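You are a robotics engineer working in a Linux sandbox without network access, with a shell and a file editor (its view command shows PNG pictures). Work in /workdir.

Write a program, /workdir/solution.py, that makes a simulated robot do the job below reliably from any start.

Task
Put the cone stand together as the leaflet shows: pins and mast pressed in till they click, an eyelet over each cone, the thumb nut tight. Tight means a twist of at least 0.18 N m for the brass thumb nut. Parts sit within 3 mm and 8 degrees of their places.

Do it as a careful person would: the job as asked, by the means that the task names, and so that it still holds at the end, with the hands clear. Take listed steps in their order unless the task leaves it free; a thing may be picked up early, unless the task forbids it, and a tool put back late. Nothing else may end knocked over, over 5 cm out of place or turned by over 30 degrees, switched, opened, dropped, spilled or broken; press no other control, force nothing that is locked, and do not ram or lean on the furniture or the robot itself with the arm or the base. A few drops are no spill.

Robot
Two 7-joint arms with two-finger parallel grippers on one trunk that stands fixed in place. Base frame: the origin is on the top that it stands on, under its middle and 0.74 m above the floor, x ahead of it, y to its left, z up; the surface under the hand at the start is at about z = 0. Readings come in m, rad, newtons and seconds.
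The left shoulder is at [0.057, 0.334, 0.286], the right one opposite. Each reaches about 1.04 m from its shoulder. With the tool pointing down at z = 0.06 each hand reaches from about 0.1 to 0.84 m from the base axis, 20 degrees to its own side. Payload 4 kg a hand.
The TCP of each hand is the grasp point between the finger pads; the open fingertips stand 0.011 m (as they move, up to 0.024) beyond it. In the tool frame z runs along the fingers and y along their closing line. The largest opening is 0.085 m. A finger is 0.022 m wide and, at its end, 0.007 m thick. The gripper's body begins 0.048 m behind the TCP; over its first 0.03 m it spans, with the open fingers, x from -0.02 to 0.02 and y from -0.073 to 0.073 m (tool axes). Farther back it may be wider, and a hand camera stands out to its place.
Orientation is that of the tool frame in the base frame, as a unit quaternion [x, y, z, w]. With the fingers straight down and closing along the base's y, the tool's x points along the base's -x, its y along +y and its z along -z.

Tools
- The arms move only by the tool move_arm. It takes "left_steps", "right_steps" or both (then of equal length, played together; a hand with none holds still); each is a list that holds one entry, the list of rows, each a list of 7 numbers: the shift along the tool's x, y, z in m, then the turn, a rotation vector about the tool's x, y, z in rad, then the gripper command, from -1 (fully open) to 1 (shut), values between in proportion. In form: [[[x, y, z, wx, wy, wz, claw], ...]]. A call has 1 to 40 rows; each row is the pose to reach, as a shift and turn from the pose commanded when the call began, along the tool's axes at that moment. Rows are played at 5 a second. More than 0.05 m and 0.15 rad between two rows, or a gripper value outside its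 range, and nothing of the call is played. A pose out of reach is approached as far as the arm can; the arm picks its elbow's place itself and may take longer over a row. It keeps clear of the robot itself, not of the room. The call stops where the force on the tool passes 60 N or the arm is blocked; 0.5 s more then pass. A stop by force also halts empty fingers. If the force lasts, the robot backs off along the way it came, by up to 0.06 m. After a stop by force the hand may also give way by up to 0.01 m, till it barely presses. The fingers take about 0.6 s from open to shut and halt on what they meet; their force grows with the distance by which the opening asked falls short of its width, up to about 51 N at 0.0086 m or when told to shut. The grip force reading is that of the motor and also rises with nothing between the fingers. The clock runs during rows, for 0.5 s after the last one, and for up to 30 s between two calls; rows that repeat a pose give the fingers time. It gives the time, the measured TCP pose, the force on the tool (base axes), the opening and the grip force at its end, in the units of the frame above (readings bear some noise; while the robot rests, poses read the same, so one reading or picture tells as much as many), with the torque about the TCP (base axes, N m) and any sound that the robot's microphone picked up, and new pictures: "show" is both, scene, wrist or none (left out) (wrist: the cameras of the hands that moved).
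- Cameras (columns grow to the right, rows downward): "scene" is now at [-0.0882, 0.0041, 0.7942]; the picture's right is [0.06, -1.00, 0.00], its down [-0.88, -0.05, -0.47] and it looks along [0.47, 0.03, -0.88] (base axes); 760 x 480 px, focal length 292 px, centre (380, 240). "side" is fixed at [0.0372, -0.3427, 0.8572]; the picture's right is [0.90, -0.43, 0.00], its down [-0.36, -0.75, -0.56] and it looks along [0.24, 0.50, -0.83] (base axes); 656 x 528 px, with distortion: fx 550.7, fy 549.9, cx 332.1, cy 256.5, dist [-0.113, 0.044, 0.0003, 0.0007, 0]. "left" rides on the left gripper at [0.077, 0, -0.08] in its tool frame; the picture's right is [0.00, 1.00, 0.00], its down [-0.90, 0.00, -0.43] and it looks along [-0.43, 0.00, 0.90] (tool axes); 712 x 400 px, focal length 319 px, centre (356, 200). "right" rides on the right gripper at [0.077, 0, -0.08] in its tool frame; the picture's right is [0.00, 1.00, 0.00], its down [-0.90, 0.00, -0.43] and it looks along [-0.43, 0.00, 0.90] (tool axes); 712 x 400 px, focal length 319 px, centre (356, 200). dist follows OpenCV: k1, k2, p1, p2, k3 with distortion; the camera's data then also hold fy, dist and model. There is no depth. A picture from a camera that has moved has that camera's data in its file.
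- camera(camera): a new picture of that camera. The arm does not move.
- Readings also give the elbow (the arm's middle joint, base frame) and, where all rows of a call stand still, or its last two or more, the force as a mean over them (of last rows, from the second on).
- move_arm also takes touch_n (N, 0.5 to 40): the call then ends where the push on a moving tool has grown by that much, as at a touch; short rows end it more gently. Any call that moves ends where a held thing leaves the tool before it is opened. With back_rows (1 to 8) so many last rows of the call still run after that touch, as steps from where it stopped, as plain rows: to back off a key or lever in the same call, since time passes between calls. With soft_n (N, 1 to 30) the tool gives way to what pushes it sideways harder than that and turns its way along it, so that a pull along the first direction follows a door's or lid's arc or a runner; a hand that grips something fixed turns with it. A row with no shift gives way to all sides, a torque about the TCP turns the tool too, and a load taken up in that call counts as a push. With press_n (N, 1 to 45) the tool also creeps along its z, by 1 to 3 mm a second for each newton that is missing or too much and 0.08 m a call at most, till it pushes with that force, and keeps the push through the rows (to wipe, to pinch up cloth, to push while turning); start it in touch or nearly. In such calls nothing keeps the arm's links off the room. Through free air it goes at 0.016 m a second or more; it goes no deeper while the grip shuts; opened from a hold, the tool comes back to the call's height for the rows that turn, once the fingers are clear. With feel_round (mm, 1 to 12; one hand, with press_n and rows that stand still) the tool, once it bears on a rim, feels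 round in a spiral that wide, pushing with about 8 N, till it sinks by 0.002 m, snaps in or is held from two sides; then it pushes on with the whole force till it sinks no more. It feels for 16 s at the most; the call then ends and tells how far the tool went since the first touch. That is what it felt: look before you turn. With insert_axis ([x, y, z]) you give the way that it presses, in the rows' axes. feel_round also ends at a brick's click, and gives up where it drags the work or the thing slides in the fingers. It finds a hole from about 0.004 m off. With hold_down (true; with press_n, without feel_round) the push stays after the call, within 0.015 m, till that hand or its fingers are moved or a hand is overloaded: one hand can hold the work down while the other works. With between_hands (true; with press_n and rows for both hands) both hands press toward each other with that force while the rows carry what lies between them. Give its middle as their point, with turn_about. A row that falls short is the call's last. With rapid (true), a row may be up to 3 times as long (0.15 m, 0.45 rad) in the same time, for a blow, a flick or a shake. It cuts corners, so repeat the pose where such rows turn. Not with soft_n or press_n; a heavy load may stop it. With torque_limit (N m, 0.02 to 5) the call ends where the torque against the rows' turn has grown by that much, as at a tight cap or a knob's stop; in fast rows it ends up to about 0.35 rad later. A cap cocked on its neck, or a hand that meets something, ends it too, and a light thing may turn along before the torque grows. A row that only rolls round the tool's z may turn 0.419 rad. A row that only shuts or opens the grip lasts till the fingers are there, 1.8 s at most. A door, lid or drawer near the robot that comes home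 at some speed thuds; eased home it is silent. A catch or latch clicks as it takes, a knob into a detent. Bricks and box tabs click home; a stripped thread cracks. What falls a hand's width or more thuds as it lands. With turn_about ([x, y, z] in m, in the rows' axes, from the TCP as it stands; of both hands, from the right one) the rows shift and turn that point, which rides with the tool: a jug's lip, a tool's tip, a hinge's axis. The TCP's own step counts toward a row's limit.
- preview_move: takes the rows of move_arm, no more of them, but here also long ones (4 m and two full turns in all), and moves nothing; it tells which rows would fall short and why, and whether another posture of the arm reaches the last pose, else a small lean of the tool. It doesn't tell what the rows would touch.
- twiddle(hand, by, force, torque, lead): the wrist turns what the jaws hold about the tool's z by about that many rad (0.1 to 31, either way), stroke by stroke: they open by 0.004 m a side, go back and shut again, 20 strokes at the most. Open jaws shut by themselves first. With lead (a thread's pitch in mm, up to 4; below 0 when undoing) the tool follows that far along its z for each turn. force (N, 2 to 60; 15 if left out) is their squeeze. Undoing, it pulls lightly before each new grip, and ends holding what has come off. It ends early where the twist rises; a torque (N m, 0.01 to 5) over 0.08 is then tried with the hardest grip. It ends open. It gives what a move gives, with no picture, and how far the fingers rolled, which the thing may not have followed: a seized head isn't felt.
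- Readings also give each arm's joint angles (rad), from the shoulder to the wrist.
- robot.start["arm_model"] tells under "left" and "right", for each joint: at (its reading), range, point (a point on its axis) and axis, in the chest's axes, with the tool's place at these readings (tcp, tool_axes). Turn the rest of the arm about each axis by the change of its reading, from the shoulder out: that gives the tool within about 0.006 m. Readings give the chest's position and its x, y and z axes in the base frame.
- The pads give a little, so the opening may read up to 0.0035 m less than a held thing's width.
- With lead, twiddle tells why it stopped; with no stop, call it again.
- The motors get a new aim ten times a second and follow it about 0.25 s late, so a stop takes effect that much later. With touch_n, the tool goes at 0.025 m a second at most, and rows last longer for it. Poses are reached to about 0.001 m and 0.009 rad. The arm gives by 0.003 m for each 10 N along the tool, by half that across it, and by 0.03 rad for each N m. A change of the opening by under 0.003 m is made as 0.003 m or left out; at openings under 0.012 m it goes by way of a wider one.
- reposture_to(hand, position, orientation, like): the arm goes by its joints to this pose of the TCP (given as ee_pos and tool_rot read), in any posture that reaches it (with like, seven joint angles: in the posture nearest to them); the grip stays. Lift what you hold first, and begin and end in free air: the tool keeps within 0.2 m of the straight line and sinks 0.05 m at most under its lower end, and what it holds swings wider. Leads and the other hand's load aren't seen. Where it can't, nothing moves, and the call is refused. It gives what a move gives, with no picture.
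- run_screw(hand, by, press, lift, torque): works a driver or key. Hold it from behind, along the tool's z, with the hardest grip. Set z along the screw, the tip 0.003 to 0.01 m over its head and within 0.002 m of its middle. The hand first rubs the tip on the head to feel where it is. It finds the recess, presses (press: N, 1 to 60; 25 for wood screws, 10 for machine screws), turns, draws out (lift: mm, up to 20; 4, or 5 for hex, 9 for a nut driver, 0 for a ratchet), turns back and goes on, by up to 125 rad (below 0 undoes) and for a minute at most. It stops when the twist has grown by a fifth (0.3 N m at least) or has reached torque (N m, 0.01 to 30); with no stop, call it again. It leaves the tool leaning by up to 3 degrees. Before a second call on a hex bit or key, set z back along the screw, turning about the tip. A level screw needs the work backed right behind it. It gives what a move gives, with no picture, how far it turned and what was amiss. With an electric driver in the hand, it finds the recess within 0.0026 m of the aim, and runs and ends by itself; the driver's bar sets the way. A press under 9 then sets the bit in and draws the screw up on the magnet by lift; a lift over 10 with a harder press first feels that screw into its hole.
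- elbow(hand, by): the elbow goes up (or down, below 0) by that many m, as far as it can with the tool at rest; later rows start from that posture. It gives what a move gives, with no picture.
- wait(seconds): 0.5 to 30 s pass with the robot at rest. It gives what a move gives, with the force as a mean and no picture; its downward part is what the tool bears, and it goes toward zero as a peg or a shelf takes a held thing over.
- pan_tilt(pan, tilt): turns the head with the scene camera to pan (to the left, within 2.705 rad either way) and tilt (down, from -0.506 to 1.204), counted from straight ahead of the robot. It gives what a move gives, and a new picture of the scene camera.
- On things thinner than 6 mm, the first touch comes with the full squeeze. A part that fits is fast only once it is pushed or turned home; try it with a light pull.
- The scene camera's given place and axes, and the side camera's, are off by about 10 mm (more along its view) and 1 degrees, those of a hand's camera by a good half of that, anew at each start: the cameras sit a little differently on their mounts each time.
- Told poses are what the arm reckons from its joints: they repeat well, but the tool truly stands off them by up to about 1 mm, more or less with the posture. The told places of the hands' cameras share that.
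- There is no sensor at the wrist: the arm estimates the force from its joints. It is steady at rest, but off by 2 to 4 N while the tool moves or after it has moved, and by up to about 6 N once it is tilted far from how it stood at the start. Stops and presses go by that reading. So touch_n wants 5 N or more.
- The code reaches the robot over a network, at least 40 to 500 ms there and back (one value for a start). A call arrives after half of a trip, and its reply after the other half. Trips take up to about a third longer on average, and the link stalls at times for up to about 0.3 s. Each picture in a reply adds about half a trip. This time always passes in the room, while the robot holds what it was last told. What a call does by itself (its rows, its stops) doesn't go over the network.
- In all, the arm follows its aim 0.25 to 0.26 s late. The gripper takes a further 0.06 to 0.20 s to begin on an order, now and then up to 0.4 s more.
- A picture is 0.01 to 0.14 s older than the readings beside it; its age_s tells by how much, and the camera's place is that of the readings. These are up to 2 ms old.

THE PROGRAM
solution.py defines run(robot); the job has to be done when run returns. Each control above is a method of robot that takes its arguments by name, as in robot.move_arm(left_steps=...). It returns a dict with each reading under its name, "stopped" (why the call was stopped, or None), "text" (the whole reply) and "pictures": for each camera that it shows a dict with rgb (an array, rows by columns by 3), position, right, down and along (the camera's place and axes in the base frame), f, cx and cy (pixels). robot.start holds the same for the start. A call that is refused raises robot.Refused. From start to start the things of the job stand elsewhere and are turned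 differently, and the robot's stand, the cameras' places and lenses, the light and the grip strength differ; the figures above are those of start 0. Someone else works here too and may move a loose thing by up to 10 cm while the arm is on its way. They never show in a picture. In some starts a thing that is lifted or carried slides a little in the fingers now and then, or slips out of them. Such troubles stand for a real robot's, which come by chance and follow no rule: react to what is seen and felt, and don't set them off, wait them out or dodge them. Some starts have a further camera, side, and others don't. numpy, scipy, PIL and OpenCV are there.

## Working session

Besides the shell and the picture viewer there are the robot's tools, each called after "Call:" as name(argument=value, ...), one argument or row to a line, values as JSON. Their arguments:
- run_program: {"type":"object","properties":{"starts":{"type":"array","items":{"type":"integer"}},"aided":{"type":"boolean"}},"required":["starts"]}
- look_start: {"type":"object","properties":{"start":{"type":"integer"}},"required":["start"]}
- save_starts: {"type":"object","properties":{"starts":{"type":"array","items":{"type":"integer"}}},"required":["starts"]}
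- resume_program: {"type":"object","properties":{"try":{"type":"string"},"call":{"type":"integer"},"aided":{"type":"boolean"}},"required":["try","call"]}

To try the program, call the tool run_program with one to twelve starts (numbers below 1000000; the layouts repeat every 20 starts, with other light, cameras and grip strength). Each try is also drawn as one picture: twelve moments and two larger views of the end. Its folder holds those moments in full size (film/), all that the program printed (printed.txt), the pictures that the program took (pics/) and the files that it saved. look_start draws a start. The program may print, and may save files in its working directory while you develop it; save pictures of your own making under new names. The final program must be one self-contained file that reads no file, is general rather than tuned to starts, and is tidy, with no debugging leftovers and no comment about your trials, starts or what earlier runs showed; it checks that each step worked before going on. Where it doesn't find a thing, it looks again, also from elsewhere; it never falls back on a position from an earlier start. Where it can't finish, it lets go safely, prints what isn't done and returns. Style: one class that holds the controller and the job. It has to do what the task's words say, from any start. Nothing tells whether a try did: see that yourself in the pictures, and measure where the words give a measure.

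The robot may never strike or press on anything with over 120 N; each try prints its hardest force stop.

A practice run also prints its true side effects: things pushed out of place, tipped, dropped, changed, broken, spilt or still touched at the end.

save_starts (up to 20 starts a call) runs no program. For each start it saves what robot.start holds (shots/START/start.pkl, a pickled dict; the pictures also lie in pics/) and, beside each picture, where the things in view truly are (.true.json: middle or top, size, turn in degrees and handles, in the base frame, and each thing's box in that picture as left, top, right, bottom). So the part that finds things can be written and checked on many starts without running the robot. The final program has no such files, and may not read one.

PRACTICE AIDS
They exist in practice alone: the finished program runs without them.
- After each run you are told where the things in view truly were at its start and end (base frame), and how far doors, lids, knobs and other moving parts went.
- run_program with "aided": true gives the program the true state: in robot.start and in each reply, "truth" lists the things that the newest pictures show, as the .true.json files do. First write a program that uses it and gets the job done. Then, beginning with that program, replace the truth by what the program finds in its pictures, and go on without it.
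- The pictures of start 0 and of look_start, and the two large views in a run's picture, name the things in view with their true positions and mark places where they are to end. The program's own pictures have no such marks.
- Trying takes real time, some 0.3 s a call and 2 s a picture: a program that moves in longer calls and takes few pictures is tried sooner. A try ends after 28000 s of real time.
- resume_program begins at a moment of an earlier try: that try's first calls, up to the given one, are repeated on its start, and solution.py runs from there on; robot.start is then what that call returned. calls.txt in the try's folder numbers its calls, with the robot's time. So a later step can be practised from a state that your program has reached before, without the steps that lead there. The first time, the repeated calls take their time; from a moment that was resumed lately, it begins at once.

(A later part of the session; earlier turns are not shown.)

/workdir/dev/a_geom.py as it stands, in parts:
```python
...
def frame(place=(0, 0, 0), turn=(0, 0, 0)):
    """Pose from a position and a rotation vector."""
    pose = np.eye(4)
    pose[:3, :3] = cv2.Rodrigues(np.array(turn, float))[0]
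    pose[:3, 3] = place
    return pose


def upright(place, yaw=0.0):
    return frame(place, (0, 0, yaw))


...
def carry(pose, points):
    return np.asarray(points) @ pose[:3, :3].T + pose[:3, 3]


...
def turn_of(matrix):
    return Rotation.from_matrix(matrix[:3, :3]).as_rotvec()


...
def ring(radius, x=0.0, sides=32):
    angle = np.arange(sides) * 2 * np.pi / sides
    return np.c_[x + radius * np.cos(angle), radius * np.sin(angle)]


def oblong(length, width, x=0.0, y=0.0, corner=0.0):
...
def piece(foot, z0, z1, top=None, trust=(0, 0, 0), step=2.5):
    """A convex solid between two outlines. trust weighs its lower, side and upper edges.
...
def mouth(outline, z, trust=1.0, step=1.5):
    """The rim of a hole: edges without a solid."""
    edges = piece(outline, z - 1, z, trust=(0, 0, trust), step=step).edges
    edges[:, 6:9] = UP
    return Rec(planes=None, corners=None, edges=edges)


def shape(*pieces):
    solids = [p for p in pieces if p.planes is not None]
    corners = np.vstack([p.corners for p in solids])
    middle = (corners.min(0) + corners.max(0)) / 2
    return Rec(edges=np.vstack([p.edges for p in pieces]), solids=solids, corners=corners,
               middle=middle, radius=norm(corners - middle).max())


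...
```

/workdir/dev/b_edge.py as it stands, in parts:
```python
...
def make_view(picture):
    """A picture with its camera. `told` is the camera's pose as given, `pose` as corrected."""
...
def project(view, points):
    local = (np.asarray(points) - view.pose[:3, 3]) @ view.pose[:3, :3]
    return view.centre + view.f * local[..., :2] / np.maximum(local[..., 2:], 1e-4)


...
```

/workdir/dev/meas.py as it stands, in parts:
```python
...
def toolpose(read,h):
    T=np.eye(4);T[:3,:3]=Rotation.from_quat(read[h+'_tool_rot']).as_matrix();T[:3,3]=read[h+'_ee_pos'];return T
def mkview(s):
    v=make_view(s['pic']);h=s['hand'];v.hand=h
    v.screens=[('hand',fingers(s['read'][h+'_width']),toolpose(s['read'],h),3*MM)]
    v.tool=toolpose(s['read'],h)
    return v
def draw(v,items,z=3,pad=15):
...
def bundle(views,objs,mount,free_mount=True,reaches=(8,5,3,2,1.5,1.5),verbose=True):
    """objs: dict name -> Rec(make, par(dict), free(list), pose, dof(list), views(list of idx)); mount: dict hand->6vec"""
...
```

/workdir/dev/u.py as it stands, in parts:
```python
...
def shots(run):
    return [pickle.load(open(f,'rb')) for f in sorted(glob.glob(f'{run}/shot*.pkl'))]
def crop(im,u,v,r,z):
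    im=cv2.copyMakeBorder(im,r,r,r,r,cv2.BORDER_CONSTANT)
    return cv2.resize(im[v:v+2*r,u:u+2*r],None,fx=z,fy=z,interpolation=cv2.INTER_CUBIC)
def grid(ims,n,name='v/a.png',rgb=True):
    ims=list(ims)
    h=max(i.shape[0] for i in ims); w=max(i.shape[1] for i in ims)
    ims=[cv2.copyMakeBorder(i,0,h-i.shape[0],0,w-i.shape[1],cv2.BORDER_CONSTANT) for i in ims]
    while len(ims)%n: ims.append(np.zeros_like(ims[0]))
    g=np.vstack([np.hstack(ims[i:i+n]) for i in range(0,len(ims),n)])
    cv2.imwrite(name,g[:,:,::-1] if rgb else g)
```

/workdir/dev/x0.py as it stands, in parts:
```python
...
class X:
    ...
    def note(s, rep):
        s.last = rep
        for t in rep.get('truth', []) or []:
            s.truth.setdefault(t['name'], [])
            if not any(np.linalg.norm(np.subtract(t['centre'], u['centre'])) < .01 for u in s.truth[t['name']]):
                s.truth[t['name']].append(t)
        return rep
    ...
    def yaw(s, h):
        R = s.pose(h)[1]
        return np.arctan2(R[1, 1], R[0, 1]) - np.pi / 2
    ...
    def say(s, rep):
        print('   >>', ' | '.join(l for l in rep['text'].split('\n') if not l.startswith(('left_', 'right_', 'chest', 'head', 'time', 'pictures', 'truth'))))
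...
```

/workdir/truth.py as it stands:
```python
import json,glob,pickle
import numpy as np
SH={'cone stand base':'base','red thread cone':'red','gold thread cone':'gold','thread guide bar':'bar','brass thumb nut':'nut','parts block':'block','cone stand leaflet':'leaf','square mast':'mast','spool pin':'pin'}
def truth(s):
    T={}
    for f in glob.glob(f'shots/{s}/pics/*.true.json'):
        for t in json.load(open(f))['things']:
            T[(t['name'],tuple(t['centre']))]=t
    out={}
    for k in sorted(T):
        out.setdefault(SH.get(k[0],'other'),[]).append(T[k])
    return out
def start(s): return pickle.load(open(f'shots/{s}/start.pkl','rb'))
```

Call:
resume_program(
  try="runs/005_start3",
  call=172,
  aided=true,
)

```text
start 3: the program ran to its end; ended at 480 s after 97 calls; force stops 0; side effects: stand nut is still touched; picture: runs/006_start3/film.png
truly, at the start (base frame, m): cone stand base middle [0.296, 0.057, 0.018], turned 159.0 degrees; red thread cone middle [0.383, -0.228, 0.033], turned 2.0 degrees; gold thread cone middle [0.268, -0.126, 0.033], turned 73.0 degrees; thread guide bar middle [0.372, -0.062, 0.005], turned -168.0 degrees; spool pin middle [0.295, 0.246, 0.057], turned 97.0 degrees; spool pin middle [0.349, 0.253, 0.057], turned 97.0 degrees; square mast middle [0.404, 0.26, 0.101], turned -83.0 degrees; brass thumb nut middle [0.318, -0.341, 0.009], turned 83.0 degrees; blue large triangle patch middle [0.506, 0.54, 0.01], turned -88.0 degrees; blue large triangle patch middle [0.426, 0.52, 0.01], turned -88.0 degrees; cone stand leaflet middle [0.576, 0.017, 0.133], turned -86.0 degrees; yellow large triangle patch middle [0.341, 0.55, 0.01], turned -93.0 degrees; parts block middle [0.349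, 0.253, 0.016], turned 7.0 degrees; yellow large triangle patch middle [0.426, 0.65, 0.01], turned -93.0 degrees; red small triangle patch middle [0.261, 0.496, 0.01], turned -90.0 degrees; red small triangle patch middle [0.261, 0.581, 0.01], turned -90.0 degrees
truly, at the end (base frame, m): cone stand base middle [0.295, 0.055, 0.018], turned 157.0 degrees; red thread cone middle [0.244, 0.076, 0.059], turned 0.0 degrees; gold thread cone middle [0.346, 0.034, 0.059], turned 72.0 degrees; thread guide bar middle [0.295, 0.054, 0.186], turned 156.0 degrees; square mast middle [0.295, 0.055, 0.104], turned -113.0 degrees; brass thumb nut middle [0.295, 0.055, 0.199], turned 39.0 degrees; parts block middle [0.349, 0.253, 0.016], turned 7.0 degrees; cone stand leaflet middle [0.576, 0.017, 0.133], turned -86.0 degrees; blue large triangle patch middle [0.426, 0.52, 0.01], turned -88.0 degrees; blue large triangle patch middle [0.506, 0.54, 0.01], turned -88.0 degrees; yellow large triangle patch middle [0.426, 0.65, 0.01], turned -93.0 degrees; yellow large triangle patch middle [0.341, 0.55, 0.01], turned -93.0 degrees; red small triangle patch middle [0.346, 0.666, 0.01], turned -90.0 degrees; red small triangle patch middle [0.261, 0.581, 0.01], turned -90.0 degrees; red small triangle patch middle [0.261, 0.496, 0.01], turned -90.0 degrees
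6, 159.0), (0.199, 58.0)] []
0.05 q7 -1.066 yaw -231.8 [-0.18, 0.14, 0.2] [2.2, 1.1, 0.4] 42.7 [(0.018, 159.0), (0.186, 159.0), (0.199, 57.0)] []
0.05 q7 -1.107 yaw -234.4 [-0.16, 0.16, 0.23] [2.6, 0.9, -0.2] 42.4 [(0.018, 159.0), (0.186, 159.0), (0.199, 55.0)] []
0.05 q7 -1.152 yaw -237.2 [-0.3, 0.26, 0.22] [2.0, 1.6, -0.1] 42.9 [(0.018, 159.0), (0.186, 159.0), (0.199, 54.0)] []
0.05 q7 -1.197 yaw -240.2 [-0.25, 0.21, 0.24] [1.9, 1.1, 0.2] 43.5 [(0.018, 159.0), (0.186, 159.0), (0.199, 52.0)] []
0.05 q7 -1.237 yaw -242.8 [-0.13, 0.26, 0.18] [1.8, 1.5, 0.3] 42.7 [(0.018, 159.0), (0.186, 158.0), (0.199, 51.0)] []
0.05 q7 -1.286 yaw -245.8 [-0.06, 0.15, 0.24] [1.8, 1.3, 0.6] 43.0 [(0.018, 159.0), (0.186, 158.0), (0.199, 49.0)] []
0.05 q7 -1.332 yaw -248.7 [-0.09, 0.2, 0.32] [2.0, 1.1, 0.2] 43.1 [(0.018, 159.0), (0.186, 158.0), (0.199, 47.0)] []
0.05 q7 -1.375 yaw -251.3 [-0.15, 0.12, 0.31] [1.6, 1.0, 0.2] 42.8 [(0.018, 159.0), (0.186, 158.0), (0.199, 45.0)] []
0.05 q7 -1.422 yaw -254.5 [-0.01, 0.03, 0.27] [2.3, 3.0, 0.0] 43.0 [(0.018, 158.0), (0.186, 158.0), (0.199, 44.0)] []
0.05 q7 -1.466 yaw -257.3 [-0.19, 0.11, 0.39] [2.2, 1.2, 0.1] 43.2 [(0.018, 158.0), (0.186, 158.0), (0.199, 44.0)] []
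0.05 q7 -1.511 yaw -260.0 [-0.09, 0.08, 0.33] [1.6, 1.1, -0.2] 42.5 [(0.018, 158.0), (0.186, 158.0), (0.199, 43.0)] []
0.05 q7 -1.555 yaw -263.0 [-0.22, 0.11, 0.28] [1.1, 1.2, -0.3] 42.9 [(0.018, 158.0), (0.186, 158.0), (0.199, 43.0)] []
0.05 q7 -1.604 yaw -265.7 [-0.25, 0.22, 0.1] [1.7, 0.1, 0.0] 42.5 [(0.018, 158.0), (0.186, 158.0), (0.199, 43.0)] []
0.05 q7 -1.649 yaw -268.7 [-0.09, 0.14, 0.19] [2.5, 2.1, -0.7] 43.1 [(0.018, 158.0), (0.186, 158.0), (0.199, 42.0)] []
0.05 q7 -1.695 yaw 88.4 [-0.12, 0.18, 0.29] [1.9, 0.2, -0.8] 43.0 [(0.018, 158.0), (0.186, 157.0), (0.199, 42.0)] []
0.05 q7 -1.744 yaw 85.4 [-0.11, 0.13, 0.13] [1.9, -0.3, -0.5] 42.4 [(0.018, 158.0), (0.186, 157.0), (0.199, 41.0)] []
0.05 q7 -1.785 yaw 82.8 [-0.08, 0.21, 0.13] [2.2, -0.5, -0.4] 42.8 [(0.018, 158.0), (0.186, 157.0), (0.199, 41.0)] []
0.05 q7 -1.833 yaw 79.6 [-0.07, 0.11, 0.21] [4.3, 1.6, 0.1] 43.5 [(0.018, 158.0), (0.186, 157.0), (0.199, 41.0)] []
0.05 q7 -1.876 yaw 76.8 [-0.14, 0.0, 0.19] [4.4, 0.0, -0.1] 42.8 [(0.018, 158.0), (0.186, 157.0), (0.199, 40.0)] []
0.05 q7 -1.922 yaw 74.3 [-0.16, 0.0, 0.21] [2.2, -0.4, 0.2] 42.8 [(0.018, 157.0), (0.186, 156.0), (0.199, 39.0)] []
0.05 q7 -1.965 yaw 71.4 [-0.17, 0.24, 0.39] [2.3, 0.6, -0.2] 42.9 [(0.018, 157.0), (0.186, 156.0), (0.199, 39.0)] []
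```

```bash
cd /workdir; cut -c1-150 runs/006_start3/printed.txt | head -32
```

```text
[(0.018, 159.0), (0.186, 159.0), (0.199, 51.0)]
0 q7 -1.052 yaw -230.8 [-0.04, 0.15, -0.03] [1.5, -0.4, 0.1] 43.0 [(0.018, 159.0), (0.186, 159.0), (0.199, 51.0)] []
0 q7 -1.052 yaw -230.8 [-0.04, 0.11, -0.03] [1.4, -0.5, 0.2] 42.5 [(0.018, 159.0), (0.186, 159.0), (0.199, 51.0)] []
0.03 q7 -1.07 yaw -232.0 [-0.08, 0.13, 0.32] [1.4, 0.1, 0.0] 42.7 [(0.018, 159.0), (0.186, 159.0), (0.199, 50.0)] []
0.03 q7 -1.103 yaw -234.0 [-0.15, 0.14, 0.24] [1.4, 0.3, 0.0] 43.0 [(0.018, 159.0), (0.186, 159.0), (0.199, 50.0)] []
0.03 q7 -1.127 yaw -235.6 [-0.11, 0.14, 0.18] [1.4, 0.2, -0.3] 43.0 [(0.018, 159.0), (0.186, 159.0), (0.199, 49.0)] []
0.03 q7 -1.157 yaw -237.4 [-0.06, 0.14, 0.25] [1.0, 0.1, -0.3] 43.0 [(0.018, 159.0), (0.186, 159.0), (0.199, 49.0)] []
-0.05 q7 -1.122 yaw -235.3 [-0.02, 0.21, -0.15] [0.9, 0.0, -0.6] 43.0 [(0.018, 159.0), (0.186, 159.0), (0.199, 51.0)] []
-0.05 q7 -1.075 yaw -232.3 [-0.16, 0.11, -0.09] [1.2, 0.3, -0.4] 42.8 [(0.018, 159.0), (0.186, 159.0), (0.199, 54.0)] []
-0.05 q7 -1.03 yaw -229.4 [-0.21, 0.21, -0.12] [1.2, 0.3, -0.5] 42.9 [(0.018, 159.0), (0.186, 159.0), (0.199, 57.0)] []
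-0.05 q7 -0.986 yaw -226.5 [-0.25, 0.09, -0.11] [0.6, 0.8, -0.3] 43.0 [(0.018, 159.0), (0.186, 159.0), (0.199, 60.0)] []
-0.05 q7 -0.939 yaw -223.6 [-0.16, -0.07, -0.1] [0.2, 0.4, -0.8] 43.0 [(0.018, 159.0), (0.186, 159.0), (0.199, 63.0)] []
-0.05 q7 -0.894 yaw -220.6 [-0.14, 0.07, 0.0] [0.6, 0.4, -1.0] 42.9 [(0.018, 159.0), (0.186, 159.0), (0.199, 66.0)] []
-0.05 q7 -0.848 yaw -217.7 [-0.23, 0.1, -0.01] [0.8, 0.4, -1.5] 43.0 [(0.018, 159.0), (0.186, 159.0), (0.199, 69.0)] []
-0.05 q7 -0.808 yaw -215.0 [-0.1, 0.12, -0.06] [0.9, 0.1, -1.4] 42.4 [(0.018, 159.0), (0.186, 159.0), (0.199, 71.0)] []
-0.05 q7 -0.764 yaw -212.2 [-0.03, 0.09, -0.06] [1.2, 0.1, -0.7] 42.9 [(0.018, 159.0), (0.186, 159.0), (0.199, 74.0)] []
-0.05 q7 -0.714 yaw -209.1 [-0.01, 0.35, -0.05] [1.4, 0.1, -1.4] 42.5 [(0.018, 159.0), (0.186, 159.0), (0.199, 77.0)] []
-0.05 q7 -0.674 yaw -206.3 [-0.18, 0.22, -0.09] [1.5, 0.6, -1.1] 42.9 [(0.018, 159.0), (0.186, 159.0), (0.199, 80.0)] []
-0.05 q7 -0.627 yaw -203.3 [-0.23, 0.24, -0.13] [1.9, 0.8, -1.0] 42.8 [(0.018, 159.0), (0.186, 159.0), (0.199, 83.0)] []
0.05 q7 -0.668 yaw -206.0 [-0.18, 0.3, -0.02] [2.0, 1.0, -0.9] 43.0 [(0.018, 159.0), (0.186, 159.0), (0.199, 80.0)] []
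0.05 q7 -0.714 yaw -209.0 [-0.17, 0.31, 0.07] [2.0, 0.9, -0.5] 42.7 [(0.018, 159.0), (0.186, 159.0), (0.199, 78.0)] []
0.05 q7 -0.756 yaw -211.7 [-0.23, 0.35, 0.01] [2.2, 0.9, -0.6] 43.2 [(0.018, 159.0), (0.186, 159.0), (0.199, 75.0)] []
0.05 q7 -0.799 yaw -214.6 [-0.17, 0.3, 0.09] [1.9, 1.0, -0.1] 43.0 [(0.018, 159.0), (0.186, 159.0), (0.199, 72.0)] []
0.05 q7 -0.846 yaw -217.7 [-0.12, 0.17, 0.19] [1.9, 0.7, -0.1] 42.5 [(0.018, 159.0), (0.186, 159.0), (0.199, 69.0)] []
0.05 q7 -0.89 yaw -220.4 [-0.15, 0.27, 0.17] [2.2, 0.5, 0.2] 42.7 [(0.018, 159.0), (0.186, 159.0), (0.199, 66.0)] []
0.05 q7 -0.93 yaw -223.1 [-0.24, 0.35, 0.06] [2.3, 0.4, 0.3] 42.4 [(0.018, 159.0), (0.186, 159.0), (0.199, 64.0)] []
0.05 q7 -0.974 yaw -225.9 [-0.12, 0.29, 0.09] [2.4, 0.9, 0.0] 43.1 [(0.018, 159.0), (0.186, 159.0), (0.199, 61.0)] []
0.05 q7 -1.018 yaw -228.7 [-0.24, 0.25, 0.08] [2.4, 0.6, 0.3] 42.7 [(0.018, 159.0), (0.186, 159.0), (0.199, 58.0)] []
0.05 q7 -1.066 yaw -231.8 [-0.18, 0.14, 0.2] [2.2, 1.1, 0.4] 42.7 [(0.018, 159.0), (0.186, 159.0), (0.199, 57.0)] []
0.05 q7 -1.107 yaw -234.4 [-0.16, 0.16, 0.23] [2.6, 0.9, -0.2] 42.4 [(0.018, 159.0), (0.186, 159.0), (0.199, 55.0)] []
0.05 q7 -1.152 yaw -237.2 [-0.3, 0.26, 0.22] [2.0, 1.6, -0.1] 42.9 [(0.018, 159.0), (0.186, 159.0), (0.199, 54.0)] []
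0.05 q7 -1.197 yaw -240.2 [-0.25, 0.21, 0.24] [1.9, 1.1, 0.2] 43.5 [(0.018, 159.0), (0.186, 159.0), (0.199, 52.0)] []
```

```bash
cd /workdir; cat dev/x0.py > solution.py; cat >> solution.py <<'E'
def run(robot):
    x = X(robot); h = 'right'
    def tr():
        return [t['yaw'] for t in robot.camera(camera='side')['truth'] if 'nut' in t['name'] or 'base' in t['name'] or 'bar' in t['name']]
    def roll(a, n=1, claw=1, hold=0, **kw):
        y = x.yaw(h)
        rep = x.note(robot.move_arm(right_steps=[[[0, 0, 0, 0, 0, a * min(i + 1, n) / n, claw] for i in range(n + hold)]], **kw))
        m = [robot.wait(seconds=.5)['right_moment'][2] for _ in range(4)] if claw == 1 and a else []
        print(a, kw, 'rolled %.1f' % np.degrees((y - x.yaw(h) + np.pi) % (2 * np.pi) - np.pi), rep['right_moment'][2], m, tr(), [l[:90] for l in rep['text'].split('\n') if 'heard' in l or 'stopped' in l])
    print(tr())
    roll(0, hold=2); roll(-1.2, 10)
    roll(.4, 10); 
    for lim in (.15, .2, .25, .3, .35, .4):
        roll(.8, 20, torque_limit=lim)
        roll(0, claw=.2, hold=2); roll(-.6, 4, claw=.2); roll(0, hold=2)
    roll(.8, 6); roll(0, claw=.2, hold=2); roll(-.8, 4, claw=.2); roll(0, hold=2)
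    roll(0, claw=.2, hold=2)
    for tq in (.35, .6):
        rep = x.note(robot.twiddle(hand=h, by=3, force=25, torque=tq, lead=1.0)); print(tq, tr()); x.say(rep)
E
```

```text
(no output)
```

Call:
resume_program(
  try="runs/005_start3",
  call=172,
  aided=true,
)

```text
start 3: the program ran to its end; ended at 548 s after 105 calls; force stops 0; side effects: none; picture: runs/007_start3/film.png
truly, at the start (base frame, m): cone stand base middle [0.296, 0.057, 0.018], turned 159.0 degrees; red thread cone middle [0.383, -0.228, 0.033], turned 2.0 degrees; gold thread cone middle [0.268, -0.126, 0.033], turned 73.0 degrees; thread guide bar middle [0.372, -0.062, 0.005], turned -168.0 degrees; spool pin middle [0.295, 0.246, 0.057], turned 97.0 degrees; spool pin middle [0.349, 0.253, 0.057], turned 97.0 degrees; square mast middle [0.404, 0.26, 0.101], turned -83.0 degrees; brass thumb nut middle [0.318, -0.341, 0.009], turned 83.0 degrees; blue large triangle patch middle [0.506, 0.54, 0.01], turned -88.0 degrees; blue large triangle patch middle [0.426, 0.52, 0.01], turned -88.0 degrees; cone stand leaflet middle [0.576, 0.017, 0.133], turned -86.0 degrees; yellow large triangle patch middle [0.341, 0.55, 0.01], turned -93.0 degrees; parts block middle [0.349, 0.253, 0.016], turned 7.0 degrees; yellow large triangle patch middle [0.426, 0.65, 0.01], turned -93.0 degrees; red small triangle patch middle [0.261, 0.496, 0.01], turned -90.0 degrees; red small triangle patch middle [0.261, 0.581, 0.01], turned -90.0 degrees
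truly, at the end (base frame, m): cone stand base middle [0.295, 0.056, 0.018], turned 158.0 degrees; red thread cone middle [0.244, 0.077, 0.059], turned 1.0 degrees; gold thread cone middle [0.346, 0.036, 0.059], turned 73.0 degrees; thread guide bar middle [0.295, 0.056, 0.186], turned 158.0 degrees; spool pin middle [0.244, 0.076, 0.048], turned 68.0 degrees; square mast middle [0.295, 0.056, 0.104], turned -111.0 degrees; brass thumb nut middle [0.295, 0.056, 0.199], turned 38.0 degrees; parts block middle [0.349, 0.253, 0.016], turned 7.0 degrees; cone stand leaflet middle [0.576, 0.017, 0.133], turned -86.0 degrees; blue large triangle patch middle [0.426, 0.52, 0.01], turned -88.0 degrees; blue large triangle patch middle [0.506, 0.54, 0.01], turned -88.0 degrees; yellow large triangle patch middle [0.426, 0.65, 0.01], turned -93.0 degrees; yellow large triangle patch middle [0.341, 0.55, 0.01], turned -93.0 degrees; red small triangle patch middle [0.346, 0.666, 0.01], turned -90.0 degrees; red small triangle patch middle [0.261, 0.581, 0.01], turned -90.0 degrees; red small triangle patch middle [0.261, 0.496, 0.01], turned -90.0 degrees
.0, 51.0]
0 {} rolled 0.0 -0.03 [] [159.0, 159.0, 51.0] []
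-1.2 {} rolled -68.8 0.07 [0.08, 0.08, 0.09, 0.08] [159.0, 159.0, 120.0] []
0.4 {} rolled 22.9 0.09 [0.06, 0.09, 0.07, 0.07] [159.0, 159.0, 97.0] []
0.8 {'torque_limit': 0.15} rolled 42.9 -0.08 [0.0, 0.01, 0.03, 0.04] [159.0, 159.0, 54.0] ['stopped in row 20 (right hand): the torque grew by the amount asked; the commanded pose is']
0 {} rolled -0.5 0.1 [] [159.0, 159.0, 54.0] []
-0.6 {} rolled -34.4 -0.01 [] [159.0, 159.0, 54.0] []
0 {} rolled 0.1 -0.01 [] [159.0, 159.0, 54.0] []
0.8 {'torque_limit': 0.2} rolled 1.2 -0.08 [0.01, 0.06, 0.08, 0.06] [159.0, 159.0, 54.0] ['stopped in row 2 (right hand): the torque grew by the amount asked; the commanded pose is ']
0 {} rolled -0.4 0.1 [] [159.0, 159.0, 54.0] []
-0.6 {} rolled -34.3 0.11 [] [159.0, 159.0, 54.0] []
0 {} rolled 0.0 0.18 [] [159.0, 159.0, 54.0] []
0.8 {'torque_limit': 0.25} rolled 45.5 0.28 [0.16, 0.13, 0.12, 0.1] [159.0, 159.0, 45.0] []
0 {} rolled 0.2 0.02 [] [159.0, 159.0, 45.0] []
-0.6 {} rolled -34.4 0.07 [] [159.0, 159.0, 45.0] []
0 {} rolled 0.0 0.11 [] [159.0, 159.0, 45.0] []
0.8 {'torque_limit': 0.3} rolled 5.2 -0.08 [-0.04, -0.03, -0.01, 0.0] [159.0, 159.0, 45.0] ['stopped in row 3 (right hand): the torque grew by the amount asked; the commanded pose is ']
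0 {} rolled -0.2 0.04 [] [159.0, 159.0, 45.0] []
-0.6 {} rolled -34.4 0.04 [] [159.0, 159.0, 45.0] []
0 {} rolled 0.2 0.05 [] [159.0, 159.0, 45.0] []
0.8 {'torque_limit': 0.35} rolled 2.5 -0.07 [0.15, 0.15, 0.14, 0.15] [159.0, 159.0, 45.0] ['stopped in row 3 (right hand): the torque grew by the amount asked; the commanded pose is ']
0 {} rolled -0.2 0.16 [] [159.0, 159.0, 45.0] []
-0.6 {} rolled -34.2 0.1 [] [159.0, 159.0, 45.0] []
0 {} rolled -0.5 0.08 [] [159.0, 159.0, 45.0] []
0.8 {'torque_limit': 0.4} rolled 45.6 0.23 [0.14, 0.13, 0.11, 0.09] [159.0, 158.0, 42.0] []
0 {} rolled 0.7 0.02 [] [159.0, 158.0, 42.0] []
-0.6 {} rolled -34.5 -0.02 [] [159.0, 158.0, 42.0] []
0 {} rolled -0.1 0.02 [] [159.0, 158.0, 42.0] []
0.8 {} rolled 45.4 0.33 [0.18, 0.16, 0.15, 0.15] [159.0, 158.0, 41.0] []
0 {} rolled 0.2 0.05 [] [159.0, 158.0, 41.0] []
-0.8 {} rolled -45.9 -0.14 [] [159.0, 158.0, 41.0] []
0 {} rolled 0.4 -0.2 [] [159.0, 158.0, 41.0] []
0 {} rolled 0.0 -0.12 [] [159.0, 158.0, 41.0] []
0.35 [159.0, 158.0, 41.0]
   >> fingers rolled: 0.035 | strokes: 2 | stopped: the twist at the wrist rose to the torque asked for
0.6 [158.0, 158.0, 38.0]
   >> fingers rolled: 3.002 | strokes: 2
```

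```bash
cd /workdir; cut -c1-250 runs/007_start3/printed.txt
```

```text
[159.0, 159.0, 51.0]
0 {} rolled 0.0 -0.03 [] [159.0, 159.0, 51.0] []
-1.2 {} rolled -68.8 0.07 [0.08, 0.08, 0.09, 0.08] [159.0, 159.0, 120.0] []
0.4 {} rolled 22.9 0.09 [0.06, 0.09, 0.07, 0.07] [159.0, 159.0, 97.0] []
0.8 {'torque_limit': 0.15} rolled 42.9 -0.08 [0.0, 0.01, 0.03, 0.04] [159.0, 159.0, 54.0] ['stopped in row 20 (right hand): the torque grew by the amount asked; the commanded pose is']
0 {} rolled -0.5 0.1 [] [159.0, 159.0, 54.0] []
-0.6 {} rolled -34.4 -0.01 [] [159.0, 159.0, 54.0] []
0 {} rolled 0.1 -0.01 [] [159.0, 159.0, 54.0] []
0.8 {'torque_limit': 0.2} rolled 1.2 -0.08 [0.01, 0.06, 0.08, 0.06] [159.0, 159.0, 54.0] ['stopped in row 2 (right hand): the torque grew by the amount asked; the commanded pose is ']
0 {} rolled -0.4 0.1 [] [159.0, 159.0, 54.0] []
-0.6 {} rolled -34.3 0.11 [] [159.0, 159.0, 54.0] []
0 {} rolled 0.0 0.18 [] [159.0, 159.0, 54.0] []
0.8 {'torque_limit': 0.25} rolled 45.5 0.28 [0.16, 0.13, 0.12, 0.1] [159.0, 159.0, 45.0] []
0 {} rolled 0.2 0.02 [] [159.0, 159.0, 45.0] []
-0.6 {} rolled -34.4 0.07 [] [159.0, 159.0, 45.0] []
0 {} rolled 0.0 0.11 [] [159.0, 159.0, 45.0] []
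0.8 {'torque_limit': 0.3} rolled 5.2 -0.08 [-0.04, -0.03, -0.01, 0.0] [159.0, 159.0, 45.0] ['stopped in row 3 (right hand): the torque grew by the amount asked; the commanded pose is ']
0 {} rolled -0.2 0.04 [] [159.0, 159.0, 45.0] []
-0.6 {} rolled -34.4 0.04 [] [159.0, 159.0, 45.0] []
0 {} rolled 0.2 0.05 [] [159.0, 159.0, 45.0] []
0.8 {'torque_limit': 0.35} rolled 2.5 -0.07 [0.15, 0.15, 0.14, 0.15] [159.0, 159.0, 45.0] ['stopped in row 3 (right hand): the torque grew by the amount asked; the commanded pose is ']
0 {} rolled -0.2 0.16 [] [159.0, 159.0, 45.0] []
-0.6 {} rolled -34.2 0.1 [] [159.0, 159.0, 45.0] []
0 {} rolled -0.5 0.08 [] [159.0, 159.0, 45.0] []
0.8 {'torque_limit': 0.4} rolled 45.6 0.23 [0.14, 0.13, 0.11, 0.09] [159.0, 158.0, 42.0] []
0 {} rolled 0.7 0.02 [] [159.0, 158.0, 42.0] []
-0.6 {} rolled -34.5 -0.02 [] [159.0, 158.0, 42.0] []
0 {} rolled -0.1 0.02 [] [159.0, 158.0, 42.0] []
0.8 {} rolled 45.4 0.33 [0.18, 0.16, 0.15, 0.15] [159.0, 158.0, 41.0] []
0 {} rolled 0.2 0.05 [] [159.0, 158.0, 41.0] []
-0.8 {} rolled -45.9 -0.14 [] [159.0, 158.0, 41.0] []
0 {} rolled 0.4 -0.2 [] [159.0, 158.0, 41.0] []
0 {} rolled 0.0 -0.12 [] [159.0, 158.0, 41.0] []
0.35 [159.0, 158.0, 41.0]
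   >> fingers rolled: 0.035 | strokes: 2 | stopped: the twist at the wrist rose to the torque asked for
0.6 [158.0, 158.0, 38.0]
   >> fingers rolled: 3.002 | strokes: 2
```

```bash
cd /workdir
cat > m2.py <<'E'
from dev.meas import *
S=shots('runs/005_start3')
print([(i+1,s['tag']) for i,s in enumerate(S) if s['hand']=='right'])
def und(s):
    p=dict(s['pic'])
    if 'dist' in p:
        K=np.array([[p['f'],0,p['cx']-.5],[0,p['fy'],p['cy']-.5],[0,0,1]]);K2=K.copy();K2[1,1]=p['f']
        p['rgb']=cv2.undistort(p['rgb'],K,np.array(p['dist']),None,K2)
    return make_view(p)
out=[]
for i in (0,2,4,1,3,5):
    v=und(S[i]);T=toolpose(S[i]['read'],'right');z=3 if i%2==0 else 3
    im=cv2.resize(v.rgb,None,fx=z,fy=z,interpolation=cv2.INTER_CUBIC)
    im=np.clip(255*(im/255.)**.6,0,255).astype(np.uint8)
    ax=0 if i in(0,4,3) else 1
    for a in np.arange(-.12,.121,.02):
        for c in np.arange(-.24,.021,.02):
            p=np.zeros(3);p[ax]=a;p[2]=c
            q=(project(v,carry(T,p))+.5)*z
            cv2.circle(im,(int(q[0]),int(q[1])),2,(255,0,0) if abs(a)<1e-6 or abs(c)<1e-6 else (0,255,0) if a>0 else (0,255,255),-1)
    c=(project(v,carry(T,[0,0,-.11]))*z).astype(int)
    out.append(crop(im,c[0],c[1],300,1))
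grid(out,3)
E
python3 m2.py
```

```text
[(7, 'pin'), (8, 'pin'), (9, 'pin grip'), (10, 'pin held'), (12, 'pin held'), (13, 'pin over'), (14, 'pin touch'), (15, 'pin in'), (16, 'pin done'), (17, 'pin'), (18, 'pin'), (19, 'pin grip'), (20, 'pin held'), (22, 'pin held'), (23, 'pin over'), (24, 'pin in'), (25, 'pin done'), (26, 'cone'), (27, 'cone'), (28, 'cone grip'), (29, 'cone held'), (31, 'cone held'), (32, 'cone over'), (33, 'cone touch'), (34, 'cone done'), (35, 'cone'), (36, 'cone'), (37, 'cone grip'), (38, 'cone held'), (40, 'cone held'), (41, 'cone over'), (42, 'cone touch'), (43, 'cone done'), (44, 'mast'), (45, 'mast'), (46, 'mast'), (47, 'mast grip'), (48, 'mast held'), (50, 'mast held'), (51, 'mast over'), (53, 'mast in'), (54, 'mast done'), (55, 'mast done'), (56, 'bar'), (57, 'bar grip'), (58, 'bar held'), (59, 'bar held'), (60, 'bar over'), (62, 'bar in'), (63, 'bar done'), (64, 'nut'), (65, 'nut grip'), (66, 'nut held'), (67, 'nut held'), (68, 'nut over'), (70, 'nut touch'), (71, 'nut turned'), (72, 'nut turned'), (73, 'nut turned'), (74, 'nut turned'), (75, 'end')]
```

View /workdir/v/a.png

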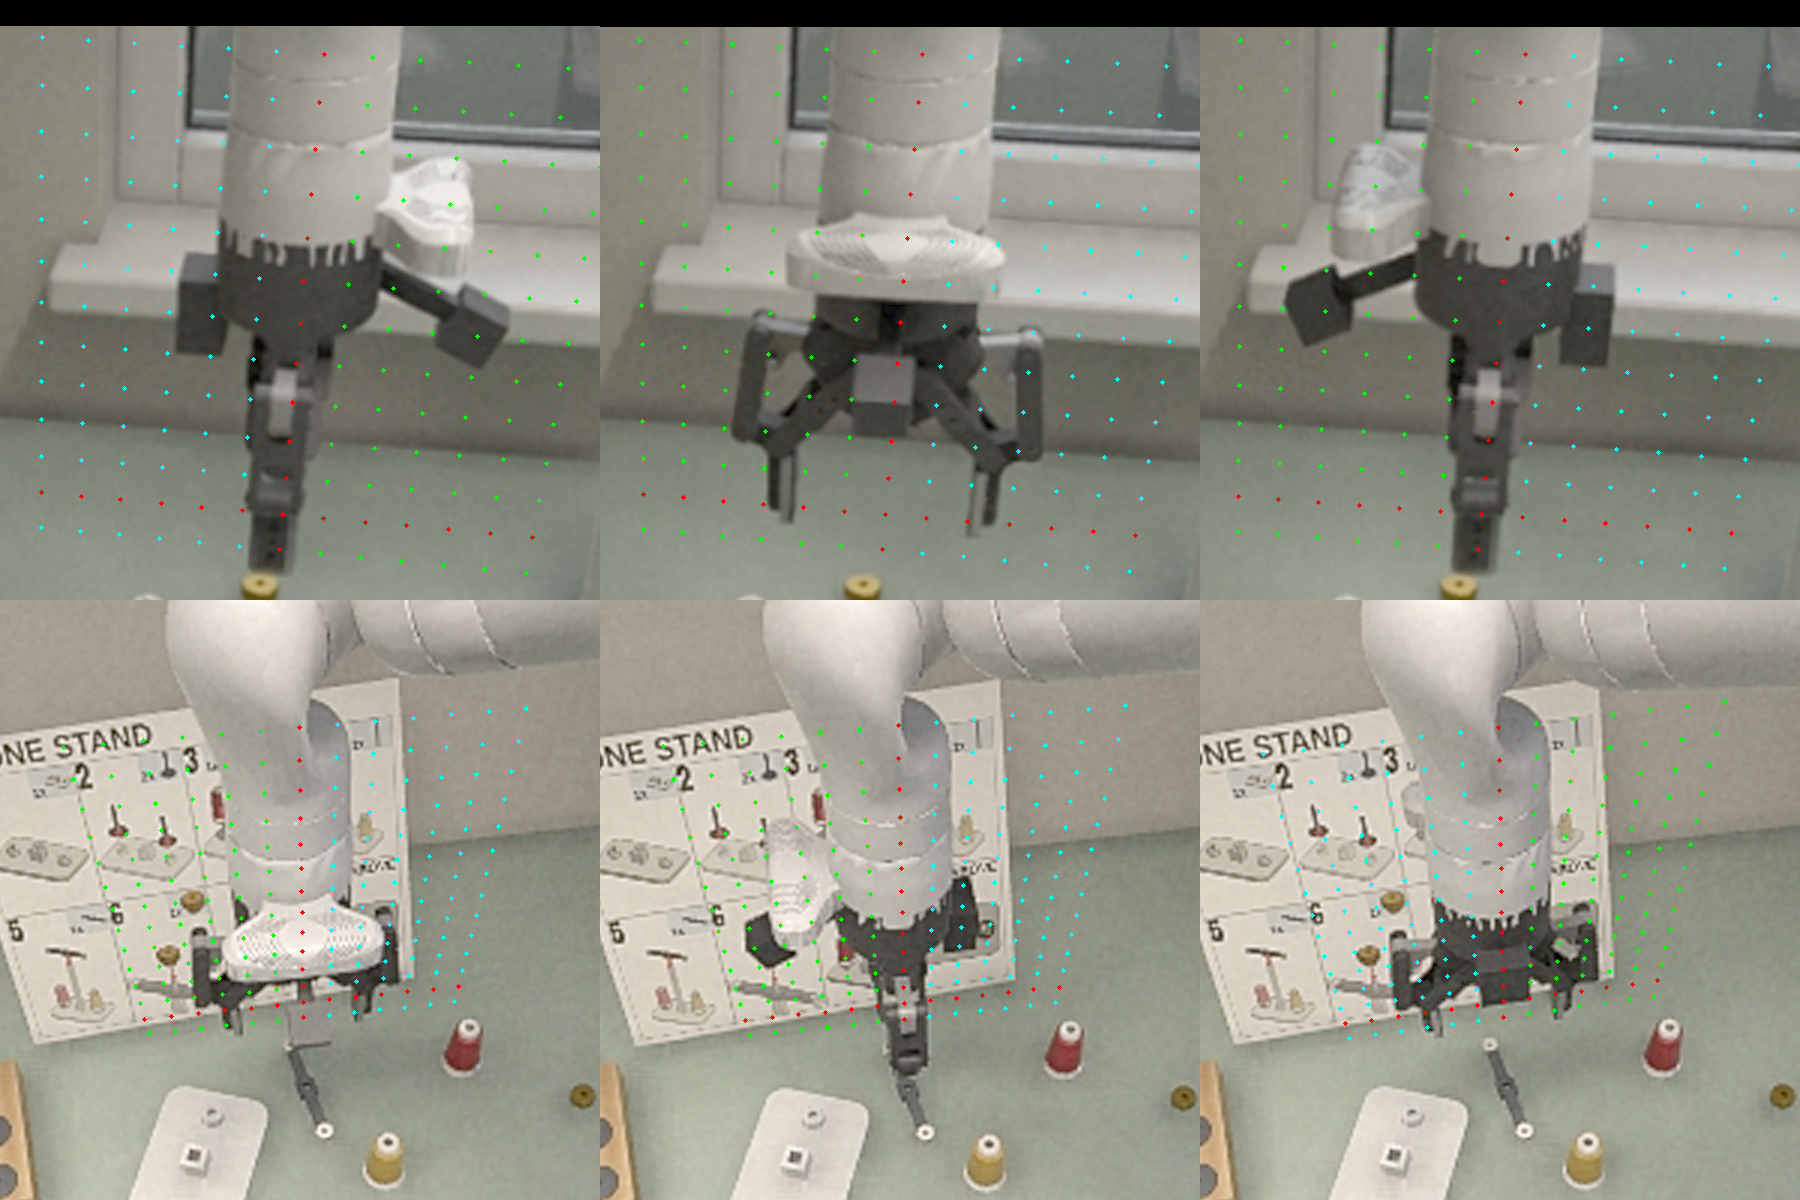

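```bash
cd /workdir; grep -E 'right to \[0.3494' runs/005_start3/printed.txt | sed -e 's/q \[[^]]*\] //' | cut -c1-170
cat > m3.py <<'E'
from dev.meas import *
import inspect
S=shots('runs/005_start3');V={i+1:mkview(s) for i,s in enumerate(S) if s['hand']=='right'}
V=[V.get(i,V[7]) for i in range(76)]
mount={'right':np.r_[np.array([4.41,-3.81,7.66])*MM,np.radians([0,-.15,.12])]}
def O(make,pose,views,dof,free=None,**kw):
    par={k:v.default for k,v in inspect.signature(make).parameters.items()};par.update(kw)
    return Rec(make=make,par=par,free=list(par) if free is None else free,pose=pose,dof=dof,views=views)
def mk_block(L=160,W=60,h=32,a=8.6,b=12.6,s=55): return shape(piece(oblong(L,W),0,h,trust=(.3,.5,1),step=4),mouth(oblong(a,a,-s),h),mouth(oblong(a,a),h))
def mk_pin(R=19,z0=11,z1=14,r=4,z2=68,r2=2,z3=71): return shape(piece(ring(R),z0,z1,trust=(.5,0,1)),piece(ring(r,0,16),z1,z2,trust=(.2,1,0)),piece(ring(r,0,16),z2,z3,ring(r2,0,16),trust=(0,1,1)))
def mk_mast(w=12,z0=24,z1=170,t=8,z2=178,r=3,z3=184.5,r2=2,z4=186): return shape(piece(oblong(w,w),z0,z1,trust=(.5,1,1),step=2),piece(oblong(t,t),z1,z2,trust=(0,1,1),step=1),piece(ring(r,0,16),z2,z3,trust=(0,1,0),step=1),piece(ring(r,0,16),z3,z4,ring(r2,0,16),trust=(0,0,1)))
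ky=np.radians(7);ku=np.array([np.cos(ky),np.sin(ky),0]);blk=np.array([.3494,.253,0])
objs=dict(base=O(mk_base,upright([.2954,.0574,0],np.radians(159)),[12,13],[0,1,5],['c'],h=10,sz=23,q=24,qz=35,hz=23.01,qh=12.4,c=16.3),
 b1=O(mk_block,upright(blk,ky),[7,8,17,18],[0,1,5],['W']),b2=O(mk_block,upright(blk,ky),[44,45,46],[0,1,5],['a','W']),
 p1=O(mk_pin,upright(blk-.055*ku+UP*.021),[7,8],[0,1],['R','z1','r']),p2=O(mk_pin,upright(blk+UP*.021),[7,17],[0,1],['R','z1','r','z3','r2']),
 m=O(mk_mast,upright(blk+.055*ku+UP*.008,ky),[44,45,46],[0,1,3,4,5],['w','z1','t','z2','r','z4']))
bundle(V,objs,mount,False,reaches=(6,5,3,3,3,2,1.5,1.5));print(np.degrees(turn_of(objs['m'].pose)))
it=lambda *ks:[(objs[k].make(**objs[k].par),objs[k].pose) for k in ks]
c=lambda im,h=600,w=400:im[max(0,im.shape[0]-h):,max(0,(im.shape[1]-w)//2):][:h,:w]
grid([c(draw(V[7],it('p1','p2'),3)),c(draw(V[17],it('p2'),4)),c(draw(V[45],it('m'),6)),c(draw(V[46],it('m'),4)),crop(V[50].rgb,345,160,50,4)],5)
E
python3 m3.py
```

```text
right to [0.3494 0.253  0.3   ] err [ 0.1  0.5 -1.2] [-0.24  0.1  -0.12] w 0.0405 0.0 F [1.1, -0.3, -0.7] [-0.03, -0.01, 0.06] None t 55.3 1.0
right to [0.3494 0.253  0.14  ] err [1.4 0.  0.1] [-0.23 -0.01 -0.23] w 0.0405 0.1 F [1.0, -0.6, -0.3] [0.03, 0.07, 0.07] None t 57.2 0.9
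right to [0.3494 0.253  0.062 ] err [-0.3  0.1  0.2] [ 0.35 -0.09  0.45] w 0.0405 0.0 F [0.7, 0.3, -0.1] [-0.09, 0.1, 0.0] None t 58.9 0.8
right to [0.3494 0.253  0.14  ] err [-0.1  0.4  0.5] [0. 0. 0.] w 0.008 42.3 F [1.3, 0.2, -0.6] [-0.03, 0.23, -0.13] None t 63.3 1.8
base [295.6   57.43   0.  ] 158.94 {'c': 20.05} [0.27, 0.21]
b1 [349.33 252.93   0.  ] 7.51 {'W': 59.88} [0.3, 0.42, 0.22, 0.32]
b2 [349.5  252.92   0.  ] 7.47 {'a': 8.14, 'W': 60.02} [0.21, 0.17, 0.17]
p1 [295.12 245.77  21.  ] 0.0 {'R': 19.03, 'z1': 13.29, 'r': 3.94} [0.41, 0.34]
p2 [349.77 252.94  21.  ] 0.0 {'R': 19.28, 'z1': 11.92, 'r': 3.78, 'z3': 70.19, 'r2': 1.76} [0.34, 0.32]
m [402.01 259.57   8.  ] 3.18 {'w': 11.11, 'z1': 170.28, 't': 8.53, 'z2': 178.0, 'r': 3.41, 'z4': 185.5} [0.37, 0.35, 0.3]
[-0.17550301  1.08204651  3.17744573]
```

View /workdir/v/a.png

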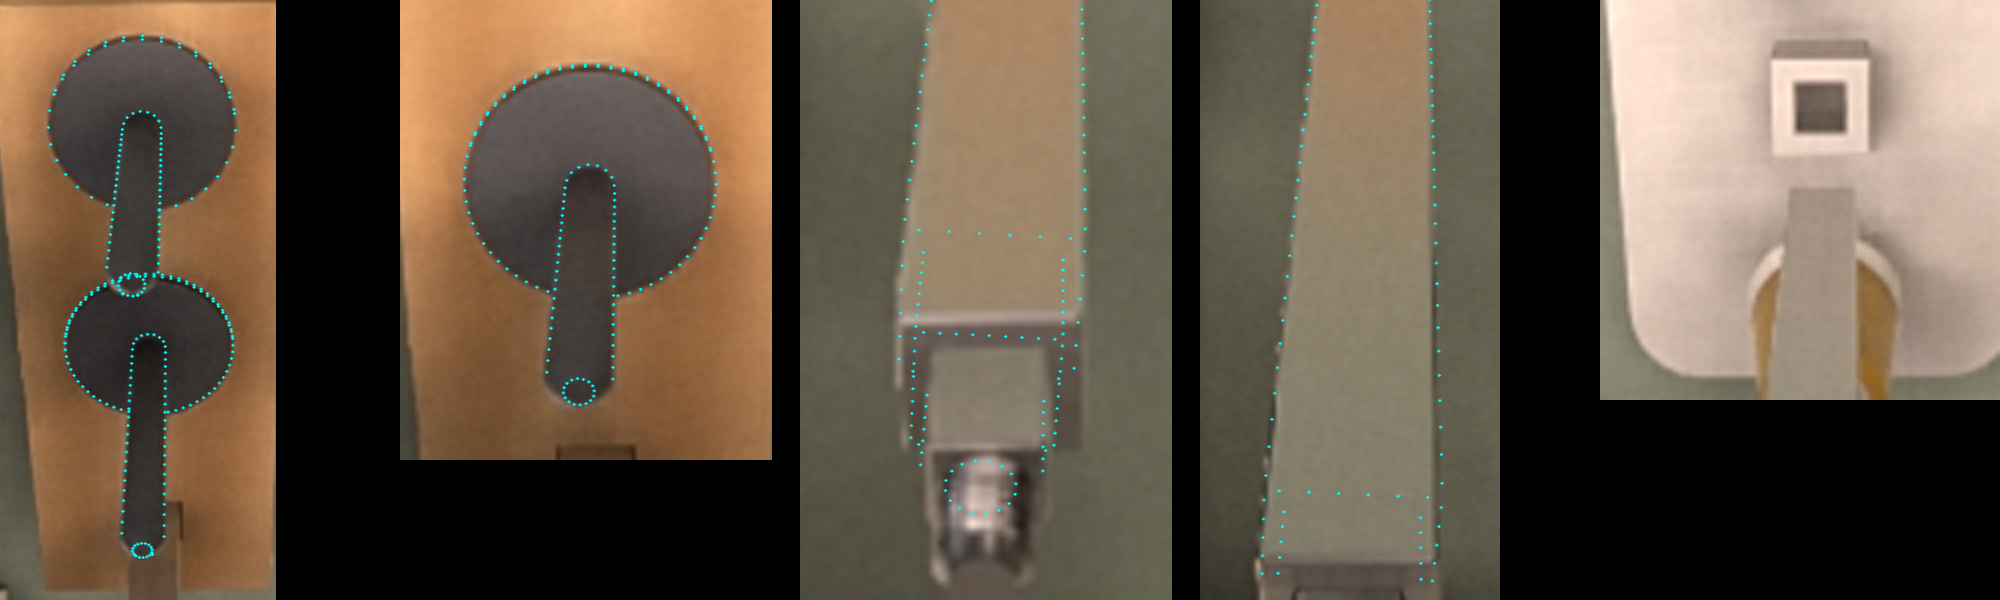

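```bash
cd /workdir; cat > m4.py <<'E'
exec(open('m3.py').read().split("ky=np.radians")[0])
kb=dict(h=10,sz=23,q=24,qz=35,hz=23.01,qh=12.4,c=20)
objs=dict(base=O(mk_base,upright([.2948,.0562,0],np.radians(159)),[54,55,59,67],[0,1,5],[],**kb))
bundle(V,objs,mount,False,reaches=(6,5,3,3,2))
bp=objs['base'].pose
objs=dict(m=O(mk_mast,bp@frame([0,0,.011]),[54,55,59],[0,1],['z1','t','z2','r','z4'],z1=170,z2=178))
bundle(V,objs,mount,False,reaches=(4,3,3,3,2,1.5))
it=lambda *ks:[(objs[k].make(**objs[k].par),objs[k].pose) for k in ks]
c=lambda im,h=600,w=400:im[max(0,im.shape[0]-h):,max(0,(im.shape[1]-w)//2):][:h,:w]
out=[c(draw(V[i],it('m'),z)) for i,z in((54,5),(55,6))]
ky=np.radians(7.5);ku=np.array([np.cos(ky),np.sin(ky),0]);blk=np.array([.3494,.253,0])
par=objs['m'].par
for t in (1.5,):
    objs=dict(m=O(mk_mast,frame(blk+.055*ku+UP*.008,(0,np.radians(t),0))@upright((0,0,0),ky),[44,45,46],[0,1,3,4],[],**par))
    bundle(V,objs,mount,False,reaches=(6,4,3,3,3,2,1.5));print(np.degrees(turn_of(objs['m'].pose)))
out.append(c(draw(V[45],it('m'),6)))
from truth import *
d=start(3);T=truth(3)['leaf'][0]
def und(p):
    p=dict(p)
    if 'dist' in p:
        K=np.array([[p['f'],0,p['cx']-.5],[0,p['fy'],p['cy']-.5],[0,0,1]]);K2=K.copy();K2[1,1]=p['f']
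        p['rgb']=cv2.undistort(p['rgb'],K,np.array(p['dist']),None,K2)
    return make_view(p)
v=und(d['pictures']['side']);P=upright([*T['centre'][:2],0],np.radians(T['yaw']))
im=v.rgb.copy()
for sx in(-.21,.21):
  for y,z in((-.0965,0),(.0965,0),(.0565,.265),(.0965,.265)):
    q=project(v,carry(P,[sx,y,z]));cv2.circle(im,(int(q[0]),int(q[1])),2,(255,0,0),-1)
out.append(cv2.resize(im[60:420,110:350],None,fx=1.66,fy=1.66))
grid(out,4)
E
python3 m4.py | tail -n +2
```

```text
m [294.77  56.59  11.  ] 158.99 {'z1': 170.95, 't': 7.29, 'z2': 178.0, 'r': 2.66, 'z4': 185.56} [0.4, 0.39, 0.57]
m [406.08 260.28   8.  ] 7.5 {} [0.44, 0.43, 0.47]
[-0.08223252  0.64791779  7.49694798]
```

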